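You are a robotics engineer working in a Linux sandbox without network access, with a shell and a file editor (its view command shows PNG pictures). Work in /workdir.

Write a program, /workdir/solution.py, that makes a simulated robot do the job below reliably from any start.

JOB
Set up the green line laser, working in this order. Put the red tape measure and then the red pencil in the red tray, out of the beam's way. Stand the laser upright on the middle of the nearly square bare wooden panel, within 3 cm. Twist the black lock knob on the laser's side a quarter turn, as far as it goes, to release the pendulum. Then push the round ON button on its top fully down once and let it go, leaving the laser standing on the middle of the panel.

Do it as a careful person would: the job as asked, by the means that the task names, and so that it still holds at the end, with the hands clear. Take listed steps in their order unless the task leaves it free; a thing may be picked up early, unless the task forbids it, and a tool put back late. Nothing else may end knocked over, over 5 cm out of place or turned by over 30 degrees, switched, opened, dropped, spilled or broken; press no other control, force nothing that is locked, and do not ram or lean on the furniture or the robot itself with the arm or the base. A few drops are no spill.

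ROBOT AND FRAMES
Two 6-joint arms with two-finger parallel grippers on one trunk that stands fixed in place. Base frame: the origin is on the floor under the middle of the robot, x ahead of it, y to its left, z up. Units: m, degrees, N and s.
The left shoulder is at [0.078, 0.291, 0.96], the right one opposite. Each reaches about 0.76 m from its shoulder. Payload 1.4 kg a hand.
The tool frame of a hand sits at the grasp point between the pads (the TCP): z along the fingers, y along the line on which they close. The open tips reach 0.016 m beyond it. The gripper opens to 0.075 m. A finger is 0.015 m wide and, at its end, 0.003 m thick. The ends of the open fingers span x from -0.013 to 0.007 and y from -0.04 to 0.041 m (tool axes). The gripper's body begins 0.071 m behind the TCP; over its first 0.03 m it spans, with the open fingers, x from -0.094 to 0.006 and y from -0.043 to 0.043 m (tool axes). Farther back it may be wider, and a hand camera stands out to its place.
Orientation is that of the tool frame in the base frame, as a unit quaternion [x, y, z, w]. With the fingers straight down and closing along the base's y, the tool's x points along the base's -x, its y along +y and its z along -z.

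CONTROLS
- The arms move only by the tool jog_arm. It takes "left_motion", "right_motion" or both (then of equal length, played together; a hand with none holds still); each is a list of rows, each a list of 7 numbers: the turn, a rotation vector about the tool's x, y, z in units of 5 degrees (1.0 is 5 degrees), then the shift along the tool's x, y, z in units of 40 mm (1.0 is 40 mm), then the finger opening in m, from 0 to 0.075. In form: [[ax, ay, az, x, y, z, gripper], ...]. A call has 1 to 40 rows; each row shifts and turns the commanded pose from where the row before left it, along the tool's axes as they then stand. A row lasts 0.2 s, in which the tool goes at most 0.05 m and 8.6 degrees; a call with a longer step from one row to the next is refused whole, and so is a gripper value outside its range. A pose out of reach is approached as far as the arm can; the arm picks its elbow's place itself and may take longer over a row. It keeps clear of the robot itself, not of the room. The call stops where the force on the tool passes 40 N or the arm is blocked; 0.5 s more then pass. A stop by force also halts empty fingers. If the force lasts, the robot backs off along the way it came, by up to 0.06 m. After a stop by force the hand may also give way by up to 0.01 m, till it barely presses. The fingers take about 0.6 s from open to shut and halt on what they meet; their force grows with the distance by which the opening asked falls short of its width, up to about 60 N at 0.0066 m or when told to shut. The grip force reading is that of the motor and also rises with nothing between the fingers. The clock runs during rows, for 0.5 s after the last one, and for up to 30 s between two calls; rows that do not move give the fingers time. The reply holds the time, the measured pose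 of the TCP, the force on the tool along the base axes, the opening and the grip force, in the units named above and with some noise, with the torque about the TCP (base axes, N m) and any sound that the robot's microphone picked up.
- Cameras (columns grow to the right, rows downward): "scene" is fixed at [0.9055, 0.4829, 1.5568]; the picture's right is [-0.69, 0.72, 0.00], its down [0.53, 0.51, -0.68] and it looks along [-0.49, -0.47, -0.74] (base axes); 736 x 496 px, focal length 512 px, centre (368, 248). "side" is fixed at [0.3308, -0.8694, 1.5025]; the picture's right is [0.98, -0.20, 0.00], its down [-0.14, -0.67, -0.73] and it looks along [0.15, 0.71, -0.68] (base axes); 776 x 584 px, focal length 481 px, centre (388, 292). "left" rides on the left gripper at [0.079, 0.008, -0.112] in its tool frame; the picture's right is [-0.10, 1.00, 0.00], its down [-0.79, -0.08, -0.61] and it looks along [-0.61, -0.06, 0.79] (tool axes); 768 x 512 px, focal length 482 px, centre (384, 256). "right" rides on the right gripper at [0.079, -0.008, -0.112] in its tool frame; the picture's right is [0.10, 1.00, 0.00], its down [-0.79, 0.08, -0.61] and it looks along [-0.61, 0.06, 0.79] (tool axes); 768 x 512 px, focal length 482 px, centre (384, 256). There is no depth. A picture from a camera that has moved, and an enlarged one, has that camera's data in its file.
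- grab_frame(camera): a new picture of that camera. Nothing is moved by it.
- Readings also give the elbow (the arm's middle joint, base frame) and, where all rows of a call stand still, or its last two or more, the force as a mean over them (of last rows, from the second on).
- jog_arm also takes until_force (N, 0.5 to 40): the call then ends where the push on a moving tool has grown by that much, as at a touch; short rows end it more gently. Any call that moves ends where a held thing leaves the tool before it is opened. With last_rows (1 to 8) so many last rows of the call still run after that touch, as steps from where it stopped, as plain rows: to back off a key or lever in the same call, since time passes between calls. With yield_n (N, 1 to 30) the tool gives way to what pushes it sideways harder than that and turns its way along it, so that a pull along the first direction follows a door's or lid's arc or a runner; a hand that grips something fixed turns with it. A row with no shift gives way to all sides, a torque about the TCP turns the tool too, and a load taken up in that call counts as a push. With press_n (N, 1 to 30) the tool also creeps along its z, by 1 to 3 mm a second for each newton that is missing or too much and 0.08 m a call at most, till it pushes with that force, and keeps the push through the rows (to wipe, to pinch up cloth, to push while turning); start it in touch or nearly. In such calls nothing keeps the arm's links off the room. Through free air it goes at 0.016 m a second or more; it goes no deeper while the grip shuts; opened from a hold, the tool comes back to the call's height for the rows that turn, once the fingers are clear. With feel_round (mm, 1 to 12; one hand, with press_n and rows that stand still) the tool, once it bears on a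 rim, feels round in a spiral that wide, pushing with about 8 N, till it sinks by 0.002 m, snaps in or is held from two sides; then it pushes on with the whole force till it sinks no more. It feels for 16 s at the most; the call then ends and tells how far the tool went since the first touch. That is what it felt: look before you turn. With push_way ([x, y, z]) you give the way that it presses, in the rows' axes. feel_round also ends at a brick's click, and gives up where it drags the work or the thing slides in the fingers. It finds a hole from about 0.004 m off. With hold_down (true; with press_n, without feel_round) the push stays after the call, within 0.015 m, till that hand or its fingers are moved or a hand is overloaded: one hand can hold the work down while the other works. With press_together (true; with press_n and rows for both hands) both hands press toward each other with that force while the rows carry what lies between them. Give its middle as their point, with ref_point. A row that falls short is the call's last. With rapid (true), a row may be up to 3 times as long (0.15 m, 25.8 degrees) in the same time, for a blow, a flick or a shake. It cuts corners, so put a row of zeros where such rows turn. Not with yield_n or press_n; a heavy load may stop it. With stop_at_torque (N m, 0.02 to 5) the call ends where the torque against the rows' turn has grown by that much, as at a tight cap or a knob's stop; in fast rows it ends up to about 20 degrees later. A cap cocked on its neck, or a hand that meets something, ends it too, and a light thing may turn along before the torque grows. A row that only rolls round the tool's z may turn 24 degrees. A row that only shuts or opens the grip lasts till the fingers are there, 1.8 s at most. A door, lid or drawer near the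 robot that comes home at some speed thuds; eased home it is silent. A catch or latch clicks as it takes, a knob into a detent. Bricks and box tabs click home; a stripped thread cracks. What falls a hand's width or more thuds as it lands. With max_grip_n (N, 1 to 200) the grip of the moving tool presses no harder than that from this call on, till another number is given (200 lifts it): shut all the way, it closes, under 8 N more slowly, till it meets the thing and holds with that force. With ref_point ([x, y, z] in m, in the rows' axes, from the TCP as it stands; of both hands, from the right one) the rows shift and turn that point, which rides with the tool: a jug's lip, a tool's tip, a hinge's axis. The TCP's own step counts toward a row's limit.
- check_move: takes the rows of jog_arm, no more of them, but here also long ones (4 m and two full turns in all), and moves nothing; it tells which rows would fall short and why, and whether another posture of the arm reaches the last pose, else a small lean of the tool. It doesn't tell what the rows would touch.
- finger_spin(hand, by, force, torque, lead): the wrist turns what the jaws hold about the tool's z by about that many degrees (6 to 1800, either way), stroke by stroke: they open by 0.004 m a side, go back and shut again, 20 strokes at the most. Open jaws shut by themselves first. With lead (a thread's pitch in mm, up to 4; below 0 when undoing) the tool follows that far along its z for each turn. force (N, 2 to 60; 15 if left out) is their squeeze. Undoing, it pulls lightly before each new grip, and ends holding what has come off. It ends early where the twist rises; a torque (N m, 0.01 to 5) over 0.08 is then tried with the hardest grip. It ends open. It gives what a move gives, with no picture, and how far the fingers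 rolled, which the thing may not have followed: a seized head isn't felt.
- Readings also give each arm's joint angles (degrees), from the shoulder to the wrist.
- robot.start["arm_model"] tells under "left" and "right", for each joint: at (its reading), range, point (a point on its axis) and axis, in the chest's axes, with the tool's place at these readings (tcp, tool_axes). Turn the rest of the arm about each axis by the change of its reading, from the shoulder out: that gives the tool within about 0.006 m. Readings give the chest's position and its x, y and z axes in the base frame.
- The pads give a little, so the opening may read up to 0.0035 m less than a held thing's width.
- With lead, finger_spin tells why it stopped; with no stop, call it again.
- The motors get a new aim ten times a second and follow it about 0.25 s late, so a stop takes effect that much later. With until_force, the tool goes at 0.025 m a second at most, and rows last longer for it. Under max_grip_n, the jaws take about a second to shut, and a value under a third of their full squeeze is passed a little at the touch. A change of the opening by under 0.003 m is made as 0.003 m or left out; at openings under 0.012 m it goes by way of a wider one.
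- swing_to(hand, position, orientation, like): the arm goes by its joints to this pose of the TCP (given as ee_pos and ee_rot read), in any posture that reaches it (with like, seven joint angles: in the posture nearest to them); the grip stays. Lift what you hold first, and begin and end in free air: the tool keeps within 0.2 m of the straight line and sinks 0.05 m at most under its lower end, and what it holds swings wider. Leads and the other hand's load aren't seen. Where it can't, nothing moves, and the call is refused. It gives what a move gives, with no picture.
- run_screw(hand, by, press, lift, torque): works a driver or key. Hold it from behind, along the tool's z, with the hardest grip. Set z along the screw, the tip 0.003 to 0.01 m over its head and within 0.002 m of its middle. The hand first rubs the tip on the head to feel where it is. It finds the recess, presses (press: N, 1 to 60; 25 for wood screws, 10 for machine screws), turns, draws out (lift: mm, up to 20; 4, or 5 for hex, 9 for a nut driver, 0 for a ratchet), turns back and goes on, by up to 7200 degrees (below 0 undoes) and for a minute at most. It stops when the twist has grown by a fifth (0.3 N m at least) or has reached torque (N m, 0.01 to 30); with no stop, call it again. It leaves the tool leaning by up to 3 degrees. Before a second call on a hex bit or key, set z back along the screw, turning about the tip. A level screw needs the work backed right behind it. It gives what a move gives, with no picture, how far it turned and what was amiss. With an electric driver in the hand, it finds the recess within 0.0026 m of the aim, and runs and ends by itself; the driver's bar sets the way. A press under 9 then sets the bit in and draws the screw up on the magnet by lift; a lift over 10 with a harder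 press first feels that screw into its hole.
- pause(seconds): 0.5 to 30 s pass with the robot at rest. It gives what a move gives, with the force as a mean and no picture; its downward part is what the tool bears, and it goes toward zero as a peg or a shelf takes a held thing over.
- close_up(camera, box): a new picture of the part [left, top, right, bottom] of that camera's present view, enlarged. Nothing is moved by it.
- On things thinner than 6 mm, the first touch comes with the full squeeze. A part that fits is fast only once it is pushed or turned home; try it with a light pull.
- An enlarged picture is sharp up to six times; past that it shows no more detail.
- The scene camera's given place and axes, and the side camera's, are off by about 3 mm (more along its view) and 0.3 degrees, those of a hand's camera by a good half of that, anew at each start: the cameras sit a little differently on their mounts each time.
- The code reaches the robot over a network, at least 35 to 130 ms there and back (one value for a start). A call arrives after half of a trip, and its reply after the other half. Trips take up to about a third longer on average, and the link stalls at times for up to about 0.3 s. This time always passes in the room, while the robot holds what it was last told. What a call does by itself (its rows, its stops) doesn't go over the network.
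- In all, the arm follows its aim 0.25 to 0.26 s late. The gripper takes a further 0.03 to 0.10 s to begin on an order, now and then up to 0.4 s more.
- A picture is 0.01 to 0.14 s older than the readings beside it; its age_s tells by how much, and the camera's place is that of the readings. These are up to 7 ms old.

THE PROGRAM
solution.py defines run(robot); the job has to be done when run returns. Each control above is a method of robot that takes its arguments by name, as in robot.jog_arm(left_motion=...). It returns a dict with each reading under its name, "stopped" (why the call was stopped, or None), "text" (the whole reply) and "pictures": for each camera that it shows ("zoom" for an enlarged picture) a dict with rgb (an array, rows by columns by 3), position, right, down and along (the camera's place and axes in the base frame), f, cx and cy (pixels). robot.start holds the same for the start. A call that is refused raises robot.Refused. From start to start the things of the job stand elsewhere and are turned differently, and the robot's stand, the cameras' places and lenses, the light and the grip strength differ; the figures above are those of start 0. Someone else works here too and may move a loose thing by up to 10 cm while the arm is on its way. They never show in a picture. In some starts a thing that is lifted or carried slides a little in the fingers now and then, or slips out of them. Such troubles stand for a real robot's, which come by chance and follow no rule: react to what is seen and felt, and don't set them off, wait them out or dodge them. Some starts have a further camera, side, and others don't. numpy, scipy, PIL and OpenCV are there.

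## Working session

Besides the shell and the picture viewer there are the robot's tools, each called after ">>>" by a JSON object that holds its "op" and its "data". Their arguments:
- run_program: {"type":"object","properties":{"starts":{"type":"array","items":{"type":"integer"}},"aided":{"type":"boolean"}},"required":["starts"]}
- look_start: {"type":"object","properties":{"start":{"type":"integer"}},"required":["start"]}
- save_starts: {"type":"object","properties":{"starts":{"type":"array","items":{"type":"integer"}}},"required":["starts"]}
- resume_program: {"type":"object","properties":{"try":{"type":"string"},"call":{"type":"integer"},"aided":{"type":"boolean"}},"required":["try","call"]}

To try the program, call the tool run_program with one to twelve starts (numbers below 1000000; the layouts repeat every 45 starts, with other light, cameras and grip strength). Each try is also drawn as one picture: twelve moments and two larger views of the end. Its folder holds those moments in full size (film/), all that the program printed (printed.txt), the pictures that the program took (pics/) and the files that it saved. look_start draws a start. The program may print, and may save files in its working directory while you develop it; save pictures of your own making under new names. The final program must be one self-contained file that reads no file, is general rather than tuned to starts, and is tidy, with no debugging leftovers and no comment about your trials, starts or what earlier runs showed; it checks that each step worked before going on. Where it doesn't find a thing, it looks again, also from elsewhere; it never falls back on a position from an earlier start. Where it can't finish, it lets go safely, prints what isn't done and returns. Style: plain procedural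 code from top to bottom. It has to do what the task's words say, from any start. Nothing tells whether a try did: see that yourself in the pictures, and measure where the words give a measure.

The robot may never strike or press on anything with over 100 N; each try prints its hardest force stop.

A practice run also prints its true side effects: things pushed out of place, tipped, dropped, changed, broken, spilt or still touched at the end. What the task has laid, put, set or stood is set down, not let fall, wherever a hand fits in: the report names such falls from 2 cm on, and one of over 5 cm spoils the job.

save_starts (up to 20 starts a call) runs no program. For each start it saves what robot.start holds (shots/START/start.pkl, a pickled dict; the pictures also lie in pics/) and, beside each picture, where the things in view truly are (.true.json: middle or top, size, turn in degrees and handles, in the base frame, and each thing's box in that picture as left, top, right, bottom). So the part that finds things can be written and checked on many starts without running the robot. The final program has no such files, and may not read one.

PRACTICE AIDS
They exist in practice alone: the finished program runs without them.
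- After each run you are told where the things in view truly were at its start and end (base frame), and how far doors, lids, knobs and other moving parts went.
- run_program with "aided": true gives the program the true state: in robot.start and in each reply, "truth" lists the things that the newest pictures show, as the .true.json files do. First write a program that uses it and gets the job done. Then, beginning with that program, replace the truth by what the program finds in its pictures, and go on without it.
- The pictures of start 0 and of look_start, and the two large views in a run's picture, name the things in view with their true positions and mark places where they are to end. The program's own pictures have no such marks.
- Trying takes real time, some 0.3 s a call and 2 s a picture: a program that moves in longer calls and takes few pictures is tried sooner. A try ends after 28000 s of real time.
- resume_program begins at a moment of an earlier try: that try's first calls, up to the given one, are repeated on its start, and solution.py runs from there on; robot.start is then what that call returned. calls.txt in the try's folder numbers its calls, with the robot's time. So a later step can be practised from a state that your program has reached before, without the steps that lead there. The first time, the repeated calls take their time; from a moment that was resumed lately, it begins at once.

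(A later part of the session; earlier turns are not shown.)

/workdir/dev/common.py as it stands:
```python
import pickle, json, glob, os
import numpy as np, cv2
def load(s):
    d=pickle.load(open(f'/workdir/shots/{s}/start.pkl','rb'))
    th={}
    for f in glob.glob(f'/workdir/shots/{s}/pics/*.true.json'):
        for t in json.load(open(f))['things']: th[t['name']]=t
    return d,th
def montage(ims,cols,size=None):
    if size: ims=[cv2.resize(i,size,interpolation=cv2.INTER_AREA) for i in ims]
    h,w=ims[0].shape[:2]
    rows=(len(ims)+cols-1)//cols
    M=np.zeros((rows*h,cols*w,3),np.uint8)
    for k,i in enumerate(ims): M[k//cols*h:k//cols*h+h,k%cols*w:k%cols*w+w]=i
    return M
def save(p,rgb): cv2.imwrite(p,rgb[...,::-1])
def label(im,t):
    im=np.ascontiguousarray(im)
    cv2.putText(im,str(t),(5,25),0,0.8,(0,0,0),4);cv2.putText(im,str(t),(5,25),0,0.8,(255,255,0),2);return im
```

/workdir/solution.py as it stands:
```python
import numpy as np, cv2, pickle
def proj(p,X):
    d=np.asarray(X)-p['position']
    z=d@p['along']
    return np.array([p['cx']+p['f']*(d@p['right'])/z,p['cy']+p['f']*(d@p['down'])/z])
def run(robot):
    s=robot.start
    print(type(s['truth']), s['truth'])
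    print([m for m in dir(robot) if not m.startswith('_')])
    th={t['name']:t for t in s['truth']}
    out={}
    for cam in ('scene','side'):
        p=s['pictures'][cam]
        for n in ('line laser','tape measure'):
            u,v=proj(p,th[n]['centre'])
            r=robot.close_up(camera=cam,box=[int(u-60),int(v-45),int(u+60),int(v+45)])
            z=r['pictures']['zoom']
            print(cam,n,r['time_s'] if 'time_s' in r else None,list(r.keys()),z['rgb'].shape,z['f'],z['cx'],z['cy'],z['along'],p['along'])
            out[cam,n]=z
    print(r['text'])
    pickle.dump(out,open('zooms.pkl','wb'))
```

>>> {"op": "run_program", "data": {"starts": [45], "aided": true}}

```text
start 45: the program ran to its end; ended at 1 s after 4 calls; force stops 0; side effects: none; picture: runs/004_start45/film.png
truly, at the start (base frame, m): tape measure middle [0.527, -0.222, 0.737], turned 4.0 degrees; coffee pod tray middle [0.531, -0.45, 0.745], turned 104.0 degrees; carpenter's pencil middle [0.518, -0.14, 0.724], turned 180.0 degrees; line laser middle [0.559, 0.309, 0.77], turned 58.0 degrees; bare wood panel middle [0.533, 0.065, 0.729], turned -90.0 degrees; laser pendulum lock middle [0.605, 0.28, 0.778], turned to 0.0 degrees (shut 0.0, open 90.0); line laser power button middle [0.546, 0.317, 0.822], slid to -0.0 (shut 0.0, open 0.004); cordless orbital sander switch middle [0.69, 0.16, 0.786], turned to -0.0 degrees (shut 0.0, open 50.0)
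truly, at the end (base frame, m): tape measure middle [0.527, -0.222, 0.737], turned 4.0 degrees; coffee pod tray middle [0.531, -0.45, 0.745], turned 104.0 degrees; carpenter's pencil middle [0.518, -0.14, 0.724], turned 180.0 degrees; line laser middle [0.559, 0.309, 0.77], turned 58.0 degrees; bare wood panel middle [0.533, 0.065, 0.729], turned -90.0 degrees; laser pendulum lock middle [0.605, 0.28, 0.778], turned to 0.0 degrees (shut 0.0, open 90.0); line laser power button middle [0.546, 0.317, 0.822], slid to -0.0 (shut 0.0, open 0.004); cordless orbital sander switch middle [0.69, 0.16, 0.786], turned to -0.0 degrees (shut 0.0, open 50.0)
truly, parts that move: laser pendulum lock turns from 0 (shut) to 90 (open) degrees: 0 at the start, 0 to 0 on the way, 0 at the end; line laser power button slides from 0 (shut) to 4 (open) mm: -0 at the start, -0 to -0 on the way, -0 at the end; cordless orbital sander switch turns from 0 (shut) to 50 (open) degrees: -0 at the start, -0 to -0 on the way, -0 at the end
<class 'list'> [{'name': 'tape measure', 'centre': [0.527, -0.222, 0.737], 'size': [0.074, 0.068, 0.035], 'yaw': 4.0, 'tilt': 0, 'foot_top_z': [0.72, 0.755]}, {'name': 'coffee pod tray', 'centre': [0.531, -0.45, 0.745], 'size': [0.25, 0.2, 0.05], 'yaw': 104.0, 'tilt': 0, 'foot_top_z': [0.72, 0.77]}, {'name': "carpenter's pencil", 'centre': [0.518, -0.14, 0.724], 'size': [0.173, 0.012, 0.008], 'yaw': 180.0, 'tilt': 0, 'foot_top_z': [0.72, 0.727]}, {'name': 'line laser', 'centre': [0.559, 0.309, 0.77], 'size': [0.074, 0.094, 0.1], 'yaw': 58.0, 'tilt': 0, 'foot_top_z': [0.72, 0.82]}, {'name': 'bare wood panel', 'centre': [0.533, 0.065, 0.729], 'size': [0.18, 0.2, 0.018], 'yaw': -90.0, 'tilt': 0, 'foot_top_z': [0.72, 0.738]}, {'name': 'laser pendulum lock', 'centre':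 [0.605, 0.28, 0.778], 'handles': [[0.609, 0.277, 0.778]], 'moves': 'turns', 'axis': [-0.85, 0.53, 0.0], 'pivot': [0.597, 0.285, 0.778], 'now': 0.0, 'shut_open': [0.0, 90.0]}, {'name': 'line laser power button', 'centre': [0.546, 0.317, 0.822], 'handles': [[0.546, 0.317, 0.826]], 'moves': 'slides', 'axis': [0.0, 0.0, -1.0], 'now': -0.0, 'shut_open': [0.0, 0.004]}, {'name': 'cordless orbital sander switch', 'centre': [0.69, 0.16, 0.786], 'handles': [[0.685, 0.16, 0.784]], 'moves': 'turns', 'axis': [0.0, 1.0, 0.0], 'pivot': [0.703, 0.16, 0.792], 'now': -0.0, 'shut_open': [0.0, 50.0]}]
['Refused', 'start']
scene line laser None ['stopped', 'text', '5.51 times; it has an f, cx and cy of its own', 'truth', 'pictures'] (496, 736, 3) 3377.4 -805.9 -264.5 [-0.755  -0.1198 -0.6447] [-0.755  -0.1198 -0.6447]
scene tape measure None ['stopped', 'text', '5.51 times; it has an f, cx and cy of its own', 'truth', 'pictures'] (496, 736, 3) 3377.4 957.7 -55.1 [-0.755  -0.1198 -0.6447] [-0.755  -0.1198 -0.6447]
side line laser None ['stopped', 'text', '6.47 times; it has an f, cx and cy of its own', 'truth', 'pictures'] (584, 776, 3) 5188.0 51.7 -943.1 [-0.4873 -0.6387 -0.5955] [-0.4873 -0.6387 -0.5955]
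side tape measure None ['stopped', 'text', '6.47 times; it has an f, cx and cy of its own', 'truth', 'pictures'] (584, 776, 3) 5188.0 1189.9 207.9 [-0.4873 -0.6387 -0.5955] [-0.4873 -0.6387 -0.5955]
6.47 times; it has an f, cx and cy of its own
```

```bash
cd /workdir; ls -R runs/004_start45 | head -50; cat runs/004_start45/calls.txt; ls . pics; cd dev; python3 -c "
from common import *
import glob
z=pickle.load(open(glob.glob('/workdir/runs/004*/zooms.pkl')[0],'rb'))
save('z.png',montage([v['rgb'] for v in z.values()],2,(776,540)))
"
```

```text
runs/004_start45:
calls.txt
film
film.png
pics
printed.txt
solution.py
zooms.pkl

runs/004_start45/film:
00_0s.png
01_0s.png
02_0s.png
03_0s.png
04_0s.png
05_0s.png
06_1s.png
07_1s.png
08_1s.png
09_1s.png
10_1s.png
11_1s.png

runs/004_start45/pics:
000_left.json
000_left.png
000_right.json
000_right.png
000_scene.json
000_scene.png
000_side.json
000_side.png
001_zoom.json
001_zoom.png
002_zoom.json
002_zoom.png
003_zoom.json
003_zoom.png
004_zoom.json
004_zoom.png
1 0.1 s close_up
2 0.3 s close_up
3 0.5 s close_up
4 0.6 s close_up
.:
dev
pics
runs
shots
solution.py
start0

pics:
```

View /workdir/dev/z.png

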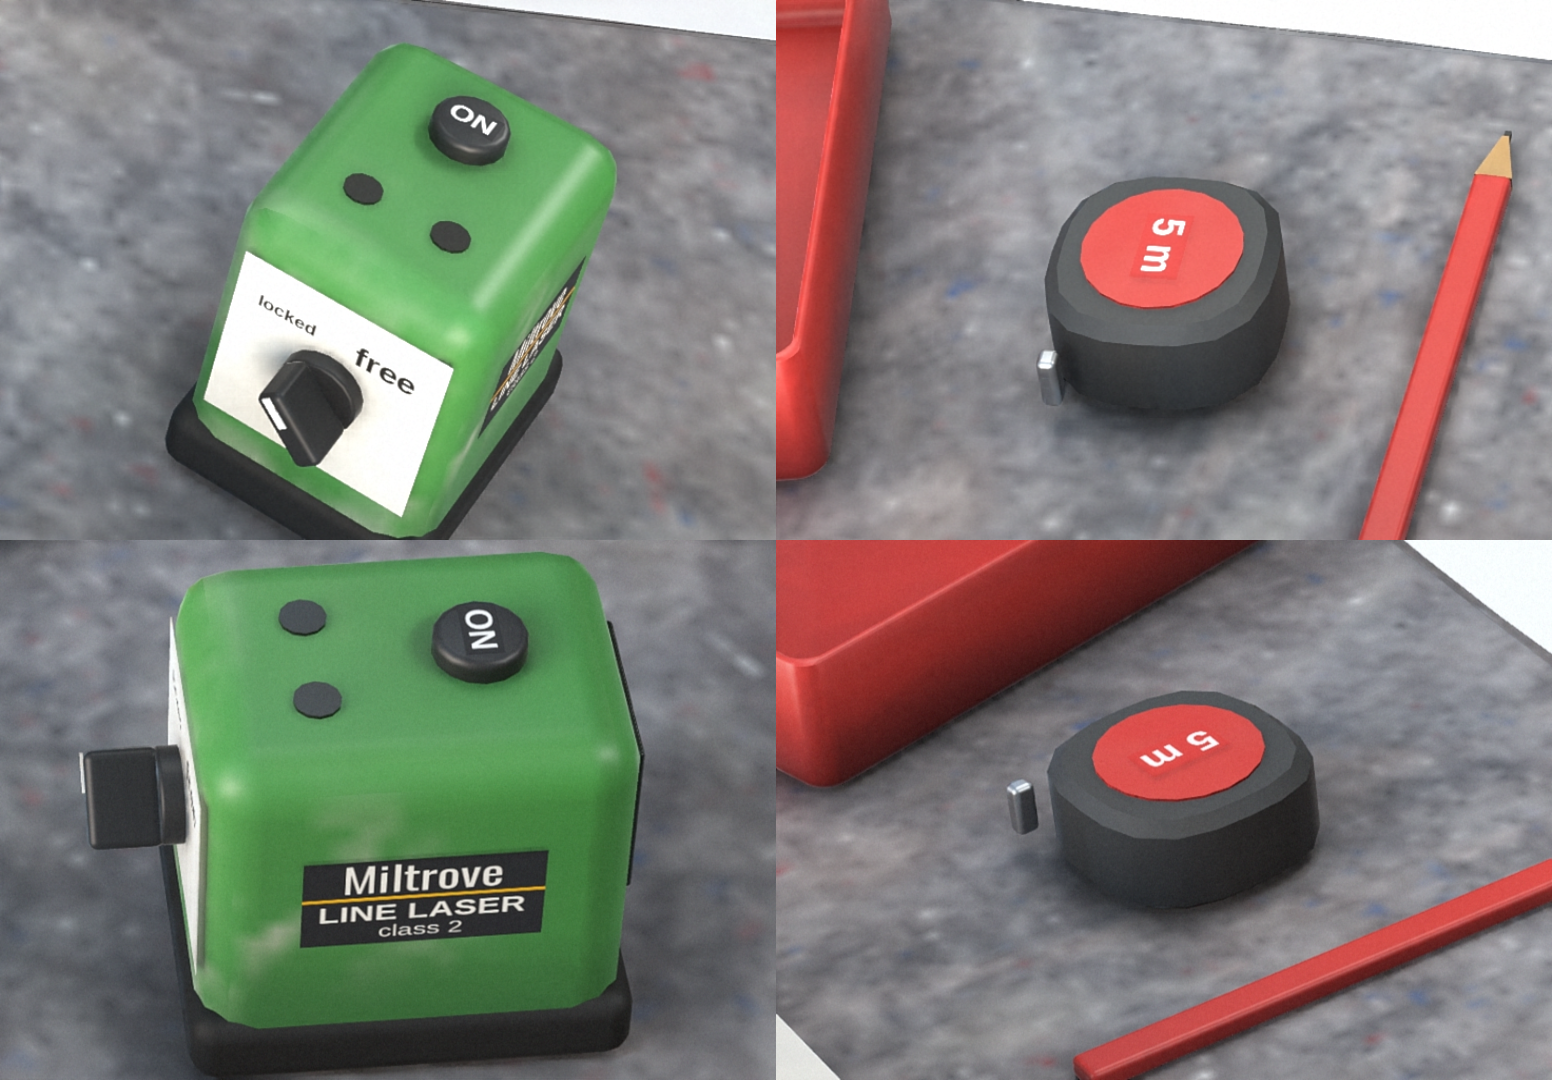

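```bash
cd /workdir; cat > dev/logwrap.py <<'E'


# ---- development logging ----
import pickle as _pickle
class _Log:
    def __init__(self, robot):
        self._r = robot; self.Refused = robot.Refused; self.start = robot.start; self.log = []
        self._add('start', {}, robot.start)
    def _add(self, name, kw, r):
        rr = {k: v for k, v in r.items() if k != 'pictures'}
        rr['pictures'] = {c: {a: b for a, b in p.items() if a != 'rgb'} for c, p in r.get('pictures', {}).items()}
        self.log.append((name, kw, rr))
    def __getattr__(self, name):
        f = getattr(self._r, name)
        def g(**kw):
            try:
                r = f(**kw)
            except self.Refused as e:
                self.log.append((name, kw, {'refused': str(e), 'pictures': {}})); raise
            self._add(name, kw, r)
            return r
        return g
_run = run
def run(robot):
    w = _Log(robot)
    try:
        _run(w)
    finally:
        _pickle.dump(w.log, open('log.pkl', 'wb'))
E
cat > dev/ex1.py <<'E'
import numpy as np, cv2
from scipy.spatial.transform import Rotation as Rot
def proj(p,X):
    d=np.asarray(X)-p['position']
    z=d@p['along']
    return np.array([p['cx']+p['f']*(d@p['right'])/z,p['cy']+p['f']*(d@p['down'])/z])
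DOWN=np.diag([-1.,1,-1])
def Rz(a): return Rot.from_euler('z',a,degrees=True).as_matrix()
def Ry(a): return Rot.from_euler('y',a,degrees=True).as_matrix()
def Rx(a): return Rot.from_euler('x',a,degrees=True).as_matrix()
cmd={}
def pose(r,h): return np.array(r[h+'_ee_pos']),Rot.from_quat(r[h+'_ee_rot']).as_matrix()
def move(robot,h,p,R,grip=0.075,step=0.03,**kw):
    p0,R0=cmd[h]; p=np.array(p,float)
    rv=Rot.from_matrix(R0.T@R).as_rotvec()
    n=max(1,int(np.ceil(max(np.linalg.norm(p-p0)/step,np.degrees(np.linalg.norm(rv))/7))))
    rows=[];Rk=R0
    for k in range(n):
        rows.append([*(np.degrees(rv)/n/5),*(Rk.T@(p-p0)/n/0.04),grip]); Rk=Rk@Rot.from_rotvec(rv/n).as_matrix()
    r=robot.jog_arm(**{h+'_motion':[[float(x) for x in row] for row in rows]},**kw)
    cmd[h]=(p,R)
    pm,Rm=pose(r,h)
    print(h,'t',r['time_s'],'err mm',np.round((pm-p)*1000,1),'deg',np.round(Rot.from_matrix(Rm@R.T).as_rotvec(degrees=True),1),'F',r[h+'_wrist_force'],r['stopped'],list(r['pictures']),r[h+'_joint angles'])
    return r
def run(robot):
    s=robot.start
    for h in ('left','right'): cmd[h]=pose(s,h)
    p=s['pictures']['scene']
    for y in (-0.5,-0.25,0,0.25):
        u,v=proj(p,[0.55,y,0.72])
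        robot.close_up(camera='scene',box=[int(u-110),int(v-74),int(u+110),int(v+74)])
    r=move(robot,'right',*cmd['right'])
    print(r['text'])
    move(robot,'right',*cmd['right'])
    for h,pts in (('right',[(0.42,-0.3,0.92,0,0),(0.5,-0.25,0.85,0,0),(0.5,-0.25,0.85,45,0),(0.5,-0.25,0.85,-45,0),(0.5,-0.25,0.85,-90,0),(0.5,-0.25,0.85,90,0),(0.6,-0.2,0.87,0,0),(0.45,-0.05,0.87,30,0),(0.45,-0.05,0.87,30,25),(0.45,-0.05,0.87,30,-25),(0.5,-0.45,0.87,0,0),(0.42,-0.3,0.92,0,0),(0.3,-0.45,0.98,0,0)]),
                  ('left',[(0.42,0.25,0.95,0,0),(0.52,0.28,0.9,0,0),(0.52,0.28,0.9,60,0),(0.52,0.28,0.9,-60,0),(0.5,0.05,0.87,-30,0),(0.5,0.05,0.87,-90,0),(0.5,0.05,0.87,30,0),(0.42,0.25,0.95,0,0)])):
        for x,y,z,a,t in pts:
            r=move(robot,h,[x,y,z],Rz(a)@Ry(t)@DOWN)
            if h not in r['pictures']:
                r=robot.grab_frame(camera=h)
    print(r['text'])
    print(robot.pause(seconds=1)['text'])
    print(robot.check_move(left_motion=[[0,0,0,-10,0,0,0.075]])['text'])
E
cat dev/ex1.py dev/logwrap.py > solution.py
```

```text
(no output)
```

>>> {"op": "run_program", "data": {"starts": [45], "aided": true}}

```text
start 45: the program crashed; ended at 0 s after 1 calls; force stops 0; side effects: none; picture: runs/005_start45/film.png
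truly, at the start (base frame, m): tape measure middle [0.527, -0.222, 0.737], turned 4.0 degrees; coffee pod tray middle [0.531, -0.45, 0.745], turned 104.0 degrees; carpenter's pencil middle [0.518, -0.14, 0.724], turned 180.0 degrees; line laser middle [0.559, 0.309, 0.77], turned 58.0 degrees; bare wood panel middle [0.533, 0.065, 0.729], turned -90.0 degrees; laser pendulum lock middle [0.605, 0.28, 0.778], turned to 0.0 degrees (shut 0.0, open 90.0); line laser power button middle [0.546, 0.317, 0.822], slid to -0.0 (shut 0.0, open 0.004); cordless orbital sander switch middle [0.69, 0.16, 0.786], turned to -0.0 degrees (shut 0.0, open 50.0)
truly, at the end (base frame, m): tape measure middle [0.527, -0.222, 0.737], turned 4.0 degrees; coffee pod tray middle [0.531, -0.45, 0.745], turned 104.0 degrees; carpenter's pencil middle [0.518, -0.14, 0.724], turned 180.0 degrees; line laser middle [0.559, 0.309, 0.77], turned 58.0 degrees; bare wood panel middle [0.533, 0.065, 0.729], turned -90.0 degrees; laser pendulum lock middle [0.605, 0.28, 0.778], turned to 0.0 degrees (shut 0.0, open 90.0); line laser power button middle [0.546, 0.317, 0.822], slid to -0.0 (shut 0.0, open 0.004); cordless orbital sander switch middle [0.69, 0.16, 0.786], turned to -0.0 degrees (shut 0.0, open 50.0)
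truly, parts that move: laser pendulum lock turns from 0 (shut) to 90 (open) degrees: 0 at the start, 0 to 0 on the way, 0 at the end; line laser power button slides from 0 (shut) to 4 (open) mm: -0 at the start, -0 to -0 on the way, -0 at the end; cordless orbital sander switch turns from 0 (shut) to 50 (open) degrees: -0 at the start, -0 to -0 on the way, -0 at the end
Traceback (most recent call last):
  File "solution.py", line 70, in run
    _run(w)
    ~~~~^^^
  File "solution.py", line 31, in run
    robot.close_up(camera='scene',box=[int(u-110),int(v-74),int(u+110),int(v+74)])
    ~~~~~~~~~~~~~~^^^^^^^^^^^^^^^^^^^^^^^^^^^^^^^^^^^^^^^^^^^^^^^^^^^^^^^^^^^^^^^^
  File "solution.py", line 60, in g
    r = f(**kw)
Refused: -1 is not a number from 0 to 736
```

```bash
cd /workdir; python3 - <<'E'
s=open('dev/ex1.py').read()
s=s.replace("        robot.close_up(camera='scene',box=[int(u-110)","        u=np.clip(u,110,625);v=np.clip(v,74,421)\n        robot.close_up(camera='scene',box=[int(u-110)")
open('dev/ex1.py','w').write(s)
E
cat dev/ex1.py dev/logwrap.py > solution.py
```

```text
(no output)
```

>>> {"op": "run_program", "data": {"starts": [45], "aided": true}}

```text
start 45: the program ran to its end; ended at 59 s after 50 calls; force stops 0; side effects: none; picture: runs/006_start45/film.png
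truly, at the start (base frame, m): tape measure middle [0.527, -0.222, 0.737], turned 4.0 degrees; coffee pod tray middle [0.531, -0.45, 0.745], turned 104.0 degrees; carpenter's pencil middle [0.518, -0.14, 0.724], turned 180.0 degrees; line laser middle [0.559, 0.309, 0.77], turned 58.0 degrees; bare wood panel middle [0.533, 0.065, 0.729], turned -90.0 degrees; laser pendulum lock middle [0.605, 0.28, 0.778], turned to 0.0 degrees (shut 0.0, open 90.0); line laser power button middle [0.546, 0.317, 0.822], slid to -0.0 (shut 0.0, open 0.004); cordless orbital sander switch middle [0.69, 0.16, 0.786], turned to -0.0 degrees (shut 0.0, open 50.0)
truly, at the end (base frame, m): tape measure middle [0.527, -0.222, 0.737], turned 4.0 degrees; coffee pod tray middle [0.531, -0.45, 0.745], turned 104.0 degrees; carpenter's pencil middle [0.518, -0.14, 0.724], turned 180.0 degrees; line laser middle [0.559, 0.309, 0.77], turned 58.0 degrees; bare wood panel middle [0.533, 0.065, 0.729], turned -90.0 degrees; laser pendulum lock middle [0.605, 0.28, 0.778], turned to 0.0 degrees (shut 0.0, open 90.0); line laser power button middle [0.546, 0.317, 0.822], slid to -0.0 (shut 0.0, open 0.004); battery pack test button middle [0.684, -0.41, 0.738], slid to -0.0 (shut 0.0, open 0.004); cordless orbital sander switch middle [0.69, 0.16, 0.786], turned to -0.0 degrees (shut 0.0, open 50.0); battery pack middle [0.706, -0.38, 0.75], turned -90.0 degrees; battery charger middle [0.77, -0.64, 0.753], turned -90.0 degrees; battery pack release latch middle [0.704, -0.769, 0.748], turned to -0.0 degrees (shut 0.0, open 14.0); battery pack release latch middle [0.702, -0.329, 0.75], turned to -0.0 degrees (shut 0.0, open 14.0); cordless orbital sander dust fan middle [0.74, 0.16, 0.742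], turned to 0.0 degrees (shut 0.0, open 360.0); cordless orbital sander middle [0.771, 0.16, 0.779], turned -90.0 degrees; battery pack middle [0.71, -0.82, 0.743], turned -84.0 degrees
truly, parts that move: laser pendulum lock turns from 0 (shut) to 90 (open) degrees: 0 at the start, 0 to 0 on the way, 0 at the end; line laser power button slides from 0 (shut) to 4 (open) mm: -0 at the start, -0 to -0 on the way, -0 at the end; cordless orbital sander switch turns from 0 (shut) to 50 (open) degrees: -0 at the start, -0 to -0 on the way, -0 at the end; battery pack release latch turns from 0 (shut) to 14 (open) degrees: -0 at the start, -0 to -0 on the way, -0 at the end; battery pack test button slides from 0 (shut) to 4 (open) mm: -0 at the start, -0 to -0 on the way, -0 at the end; drywall screw slides from 0 (shut) to 21 (open) mm: 0 at the start, 0 to 21 on the way, 0 at the end; cordless drill driver trigger slides from 0 (shut) to 8 (open) mm: -0 at the start, -0 to -0 on the way, -0 at the end; drill direction slider slides from 0 (shut) to 16 (open) mm: 0 at the start, 0 to 0 on the way, 0 at the end
 mm [-119.6 -204.8  -14.4] deg [-0.2  0.2 52. ] F [3.8, 0.3, 0.1] None [] [3.4, 4.6, 0.0, 128.7, 41.6, 65.8, -77.5]
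right t 31.1 err mm [89.8 55.1 -2.1] deg [  0.8 -13.5  62.6] F [-8.7, 2.7, -0.4] None [] [-8.5, 69.9, 0.0, 19.9, 80.9, 81.2, -70.7]
right t 33.2 err mm [-32.3 -96.4 -26.9] deg [ 6.5 -6.4 61.4] F [7.6, -1.2, 0.8] None [] [-13.6, 20.0, 0.0, 99.9, 60.1, 81.3, -75.0]
right t 35.4 err mm [ 162.2 -112.7  -49.3] deg [ 2.  -9.  61.7] F [-10.2, 7.6, -5.5] None [] [-30.9, 49.3, 0.0, 44.7, 83.8, 81.5, -92.5]
left t 37.4 err mm [-2.7 -0.7  1.9] deg [ 0.1 -0.2  0. ] F [-6.8, 0.7, -2.1] None [] [7.2, 29.9, 0.0, 73.1, 76.9, 90.1, 7.3]
left t 39.0 err mm [-11.   -3.1   1.3] deg [0.3 0.9 0. ] F [8.7, -0.8, 2.2] None [] [2.8, 60.8, 0.0, 31.0, 89.1, 90.2, 2.8]
left t 41.6 err mm [-8.  -3.6 -2.4] deg [ 0.1  0.6 -0.8] F [11.9, -0.3, 1.4] None [] [-1.7, 50.9, 0.0, 50.2, 79.4, 90.1, 57.6]
left t 46.0 err mm [-8.3 -1.  -3.3] deg [0.2 0.6 0.4] F [5.3, 0.3, 0.2] None [] [7.1, 51.9, 0.0, 48.7, 80.0, 90.1, -52.4]
left t 48.0 err mm [-2.7 84.5 14. ] deg [ -0.1  -0.6 -11.2] F [6.4, -2.6, 1.2] None [] [22.5, 65.6, 0.0, 25.5, 88.3, 90.0, -18.9]
left t 50.5 err mm [-3.3 86.4  6.5] deg [  0.2   0.2 -10.7] F [4.2, -1.6, -0.1] None [] [25.8, 51.0, 0.0, 55.0, 74.4, 90.1, -74.9]
left t 54.9 err mm [-6.4 84.7  5.2] deg [  0.2   0.8 -11.7] F [-1.6, -0.6, -3.0] None [] [17.7, 61.1, 0.0, 36.4, 83.2, 90.1, 36.0]
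left t 57.3 err mm [36.3 95.4  3.9] deg [  0.1   0.7 -10.7] F [1.1, -0.5, -2.3] None [] [-4.8, 41.3, 0.0, 54.4, 85.0, 90.1, -15.5]
taken
time_s: 59.1
left_ee_pos: [0.4573, 0.3461, 0.9572]
left_ee_rot: [0.097, 0.995, 0.0, 0.002]
left_wrist_force: [4.6, 0.4, 0.9]
left_mean force: [5.37, 0.26, 1.23]
left_moment: [0.02, 0.02, 0.02]
left_grip_width: 0.075
left_gripper_force: 0.1
left_joint angles: [-4.9, 40.6, 0.0, 54.7, 84.5, 90.0, -15.9]
left_elbow: [0.2511, 0.316, 1.16]
right_ee_pos: [0.4655, -0.5655, 0.9346]
right_ee_rot: [-0.512, 0.855, 0.01, 0.079]
right_wrist_force: [-5.8, 4.1, -3.3]
right_mean force: [-5.82, 4.46, -3.42]
right_moment: [-0.3, -0.42, -0.04]
right_grip_width: 0.075
right_gripper_force: 0.1
right_joint angles: [-31.0, 49.4, 0.0, 43.5, 83.8, 81.5, -92.6]
right_elbow: [0.2491, -0.413, 1.1321]
chest position: [-0.0001, 0.0001, 0.9601]
chest axes: [[1.0, 0.0, 0.0], [0.0, 1.0, 0.0], [0.0, 0.0, 1.0]]
left hand would fall short: row 1 (row 1: joint 4 at its end (1 is at the shoulder); short by 0.386 m and 0.0 degrees; no clear posture reaches the last pose from here)
```

```bash
cd /workdir; head -60 runs/006*/printed.txt | cut -c1-220; cd dev; python3 -c "
from common import *
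L=pickle.load(open(glob.glob('/workdir/runs/006*/log.pkl')[0],'rb'))
for i,(n,kw,r) in enumerate(L):
    if n=='jog_arm': print(i,r['text'].split('time_s')[0][:300])
"
```

```text
right t 1.4 err mm [0.2 0.1 0. ] deg [0. 0. 0.] F [-0.6, -0.5, -0.1] None [] [-29.6, 5.8, 0.0, 97.3, 76.9, 90.8, -29.6]
time_s: 1.4
left_ee_pos: [0.2965, 0.151, 0.9874]
left_ee_rot: [0.002, 1.0, -0.002, -0.002]
left_wrist_force: [-0.2, -0.8, -0.2]
left_mean force: [0.16, 0.17, 0.07]
left_moment: [0.01, 0.0, -0.01]
left_grip_width: 0.075
left_gripper_force: 0.0
left_joint angles: [27.9, 10.0, 0.0, 92.0, 78.0, 89.8, 27.7]
left_elbow: [0.118, 0.269, 1.22]
right_ee_pos: [0.2748, -0.4494, 0.9859]
right_ee_rot: [0.0, 1.0, -0.006, -0.003]
right_wrist_force: [-0.6, -0.5, -0.1]
right_mean force: [0.29, 0.06, 0.22]
right_moment: [0.0, 0.01, -0.01]
right_grip_width: 0.075
right_gripper_force: 0.0
right_joint angles: [-29.6, 5.8, 0.0, 97.3, 76.9, 90.8, -29.6]
right_elbow: [0.0998, -0.3232, 1.2231]
right joints allow a turn about the tool's z of: [160.0, -90.0]
chest position: [-0.0001, 0.0001, 0.9601]
chest axes: [[1.0, 0.0, 0.0], [0.0, 1.0, 0.0], [0.0, 0.0, 1.0]]
right t 2.3 err mm [0.2 0.1 0. ] deg [0. 0. 0.] F [0.3, -0.7, 0.3] None [] [-29.6, 5.8, 0.0, 97.3, 76.9, 90.8, -29.6]
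right t 4.5 err mm [-1.  -1.9  2.5] deg [ 0.  -0.2 -0.1] F [-8.9, 0.4, -1.5] None [] [-0.3, 29.8, 0.0, 79.9, 70.0, 90.0, -0.2]
right t 6.1 err mm [ 1.5 -1.7  3.5] deg [ 0.2 -0.7  0. ] F [-12.0, -0.8, -0.8] None [] [5.6, 54.0, 0.0, 54.5, 70.8, 89.9, 5.7]
right t 8.3 err mm [-0.3 -1.9 -5.2] deg [-0.   1.  -0.4] F [8.1, 0.6, 0.1] None [] [9.5, 53.3, 0.0, 58.1, 69.6, 89.9, -35.1]
right t 11.7 err mm [-0.5  1.1 -5.5] deg [-0.   0.9  0.4] F [9.0, 1.0, -0.8] None [] [2.4, 51.3, 0.0, 61.8, 67.8, 90.0, 47.0]
right t 14.0 err mm [-1.9  1.3 -5.2] deg [-0.   1.   0.5] F [-2.8, 0.5, -1.1] None [] [1.0, 42.9, 0.0, 76.7, 61.4, 90.0, 90.4]
right t 20.0 err mm [-0.8 -1.8 -4.8] deg [-0.2  0.7 -0.4] F [8.4, 2.0, -0.2] None [] [11.8, 45.2, 0.0, 72.5, 63.0, 90.0, -77.7]
right t 21.9 err mm [-25.5 -22.5  -7.2] deg [-2.3 -9.1 52.2] F [-9.3, -2.4, -2.5] None [] [11.7, 70.1, 0.0, 20.9, 79.9, 90.0, -40.6]
right t 24.3 err mm [-116.3 -203.9  -10.6] deg [ 0.1 -0.5 51.4] F [0.9, -0.2, 0.9] None [] [17.7, 10.9, 0.0, 121.1, 47.5, 89.8, -63.8]
right t 25.9 err mm [-121.5 -205.2  -12.9] deg [ 0.5 -0.6 51.7] F [-4.0, -2.4, -0.1] None [] [28.2, 24.6, 0.0, 112.3, 58.0, 109.4, -50.9]
right t 28.3 err mm [-119.6 -204.8  -14.4] deg [-0.2  0.2 52. ] F [3.8, 0.3, 0.1] None [] [3.4, 4.6, 0.0, 128.7, 41.6, 65.8, -77.5]
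right t 31.1 err mm [89.8 55.1 -2.1] deg [  0.8 -13.5  62.6] F [-8.7, 2.7, -0.4] None [] [-8.5, 69.9, 0.0, 19.9, 80.9, 81.2, -70.7]
right t 33.2 err mm [-32.3 -96.4 -26.9] deg [ 6.5 -6.4 61.4] F [7.6, -1.2, 0.8] None [] [-13.6, 20.0, 0.0, 99.9, 60.1, 81.3, -75.0]
right t 35.4 err mm [ 162.2 -112.7  -49.3] deg [ 2.  -9.  61.7] F [-10.2, 7.6, -5.5] None [] [-30.9, 49.3, 0.0, 44.7, 83.8, 81.5, -92.5]
left t 37.4 err mm [-2.7 -0.7  1.9] deg [ 0.1 -0.2  0. ] F [-6.8, 0.7, -2.1] None [] [7.2, 29.9, 0.0, 73.1, 76.9, 90.1, 7.3]
left t 39.0 err mm [-11.   -3.1   1.3] deg [0.3 0.9 0. ] F [8.7, -0.8, 2.2] None [] [2.8, 60.8, 0.0, 31.0, 89.1, 90.2, 2.8]
left t 41.6 err mm [-8.  -3.6 -2.4] deg [ 0.1  0.6 -0.8] F [11.9, -0.3, 1.4] None [] [-1.7, 50.9, 0.0, 50.2, 79.4, 90.1, 57.6]
left t 46.0 err mm [-8.3 -1.  -3.3] deg [0.2 0.6 0.4] F [5.3, 0.3, 0.2] None [] [7.1, 51.9, 0.0, 48.7, 80.0, 90.1, -52.4]
left t 48.0 err mm [-2.7 84.5 14. ] deg [ -0.1  -0.6 -11.2] F [6.4, -2.6, 1.2] None [] [22.5, 65.6, 0.0, 25.5, 88.3, 90.0, -18.9]
left t 50.5 err mm [-3.3 86.4  6.5] deg [  0.2   0.2 -10.7] F [4.2, -1.6, -0.1] None [] [25.8, 51.0, 0.0, 55.0, 74.4, 90.1, -74.9]
left t 54.9 err mm [-6.4 84.7  5.2] deg [  0.2   0.8 -11.7] F [-1.6, -0.6, -3.0] None [] [17.7, 61.1, 0.0, 36.4, 83.2, 90.1, 36.0]
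left t 57.3 err mm [36.3 95.4  3.9] deg [  0.1   0.7 -10.7] F [1.1, -0.5, -2.3] None [] [-4.8, 41.3, 0.0, 54.4, 85.0, 90.1, -15.5]
taken
time_s: 59.1
left_ee_pos: [0.4573, 0.3461, 0.9572]
left_ee_rot: [0.097, 0.995, 0.0, 0.002]
left_wrist_force: [4.6, 0.4, 0.9]
left_mean force: [5.37, 0.26, 1.23]
left_moment: [0.02, 0.02, 0.02]
left_grip_width: 0.075
left_gripper_force: 0.1
left_joint angles: [-4.9, 40.6, 0.0, 54.7, 84.5, 90.0, -15.9]
left_elbow: [0.2511, 0.316, 1.16]
right_ee_pos: [0.4655, -0.5655, 0.9346]
right_ee_rot: [-0.512, 0.855, 0.01, 0.079]
right_wrist_force: [-5.8, 4.1, -3.3]
right_mean force: [-5.82, 4.46, -3.42]
5 
6 
7 
9 
11 
13 
15 
17 
19 
21 
23 
25 
27 
29 
31 
33 
35 
37 
39 
41 
43 
45 
47 
```

View /workdir/runs/006_start45/film.png

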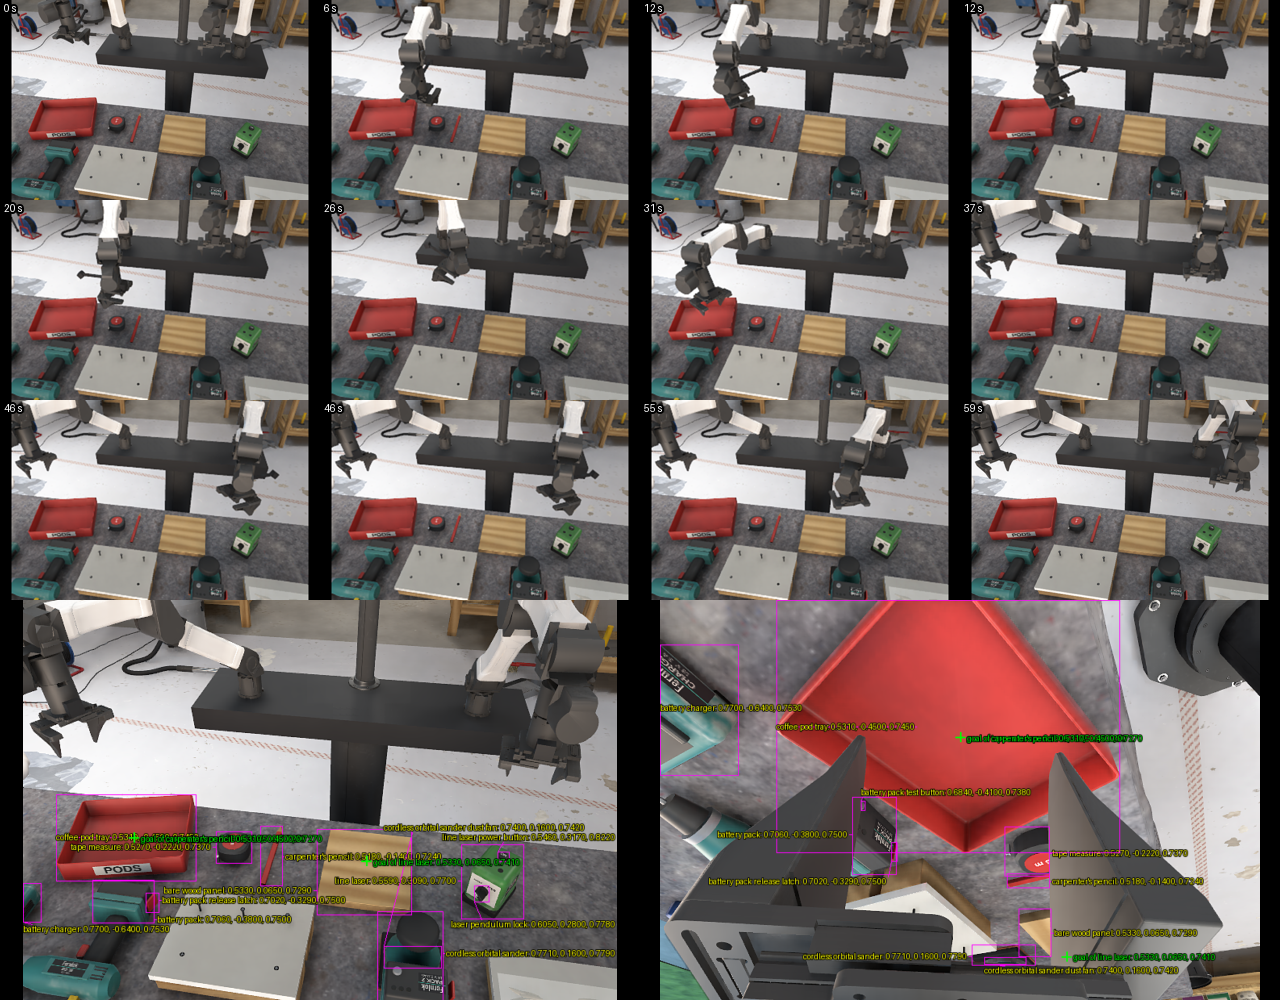

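```bash
cd /workdir/dev; cat >> common.py <<'E'
from scipy.spatial.transform import Rotation as Rot
from scipy.optimize import least_squares
np.set_printoptions(precision=4,suppress=True,linewidth=200)
def rundir(k): return glob.glob(f'/workdir/runs/{k:03d}_*')[0]
def runlog(k): return pickle.load(open(rundir(k)+'/log.pkl','rb'))
def runpics(k):
    """pictures in order: (call index, camera, dict with rgb)"""
    L=runlog(k); d=rundir(k); out=[]
    files=sorted(glob.glob(d+'/pics/*.png'))
    byn={}
    for f in files:
        n,c=os.path.basename(f)[:-4].split('_'); byn.setdefault(int(n),{})[c]=f
    ns=sorted(byn); j=0
    for i,(name,kw,r) in enumerate(L):
        if r['pictures']:
            for c,p in r['pictures'].items():
                p=dict(p); p['file']=byn[ns[j]][c]; p['camera']=kw.get('camera',c); p['zoom']=c=='zoom'
                out.append((i,c,p))
            j+=1
    return L,out
def rgb(p):
    if 'rgb' not in p: p['rgb']=np.ascontiguousarray(cv2.imread(p['file'])[...,::-1])
    return p['rgb']
def camR(p): return np.array([p['right'],p['down'],p['along']],float).T
def camK(p): return np.array([[p['f'],0,p['cx']],[0,p['f'],p['cy']],[0,0,1.]])
def proj(p,X):
    d=(np.asarray(X,float)-p['position'])@camR(p)
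    return np.stack([p['cx']+p['f']*d[...,0]/d[...,2],p['cy']+p['f']*d[...,1]/d[...,2]],-1)
E
ls ../runs/006*/pics | head -30; python3 -c "
from common import *
L,P=runpics(6)
ims=[label(cv2.resize(rgb(p),(384,256),interpolation=cv2.INTER_AREA),i) for i,c,p in P]
save('z.png',montage(ims,5))
for i,(n,kw,r) in enumerate(L):
    if i in (8,19): print(i,n,r['text'], r.keys())
"
```

```text
000_left.json
000_left.png
000_right.json
000_right.png
000_scene.json
000_scene.png
000_side.json
000_side.png
001_zoom.json
001_zoom.png
002_zoom.json
002_zoom.png
003_zoom.json
003_zoom.png
004_zoom.json
004_zoom.png
008_right.json
008_right.png
011_right.json
011_right.png
013_right.json
013_right.png
016_right.json
016_right.png
018_right.json
018_right.png
021_right.json
021_right.png
023_right.json
023_right.png
8 grab_frame taken dict_keys(['stopped', 'text', 'taken', 'truth', 'pictures'])
19 jog_arm time_s: 21.9
left_ee_pos: [0.2965, 0.1509, 0.9874]
left_ee_rot: [0.002, 1.0, -0.002, -0.002]
left_wrist_force: [0.4, 0.5, -0.3]
left_moment: [-0.01, -0.04, -0.01]
left_grip_width: 0.075
left_gripper_force: 0.0
left_joint angles: [27.9, 10.0, 0.0, 92.0, 78.0, 89.8, 27.7]
left_elbow: [0.118, 0.269, 1.22]
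right_ee_pos: [0.5745, -0.2225, 0.8628]
right_ee_rot: [-0.44, 0.895, -0.019, 0.077]
right_wrist_force: [-9.3, -2.4, -2.5]
right_moment: [0.18, -0.98, 0.03]
right_grip_width: 0.075
right_gripper_force: 0.1
right_joint angles: [11.7, 70.1, 0.0, 20.9, 79.9, 90.0, -40.6]
right_elbow: [0.3229, -0.2459, 1.0499]
right hand out of reach, approached as far as the arm can: row 6 (row 6: joint 4 at its end (1 is at the shoulder); short by 0.007 m and 4.0 degrees)
right joints allow a turn about the tool's z of: [0.0, -70.0]
chest position: [-0.0001, 0.0001, 0.9601]
chest axes: [[1.0, 0.0, 0.0], [0.0, 1.0, 0.0], [0.0, 0.0, 1.0]] dict_keys(['stopped', 'text', 'time_s', 'left_ee_pos', 'left_ee_rot', 'left_wrist_force', 'left_moment', 'left_grip_width', 'left_gripper_force', 'left_joint angles', 'left_elbow', 'right_ee_pos', 'right_ee_rot', 'right_wrist_force', 'right_moment', 'right_grip_width', 'right_gripper_force', 'right_joint angles', 'right_elbow', 'right hand out of reach, approached as far as the arm can', "right joints allow a turn about the tool's z of", 'chest position', 'chest axes', 'truth', 'pictures'])
```

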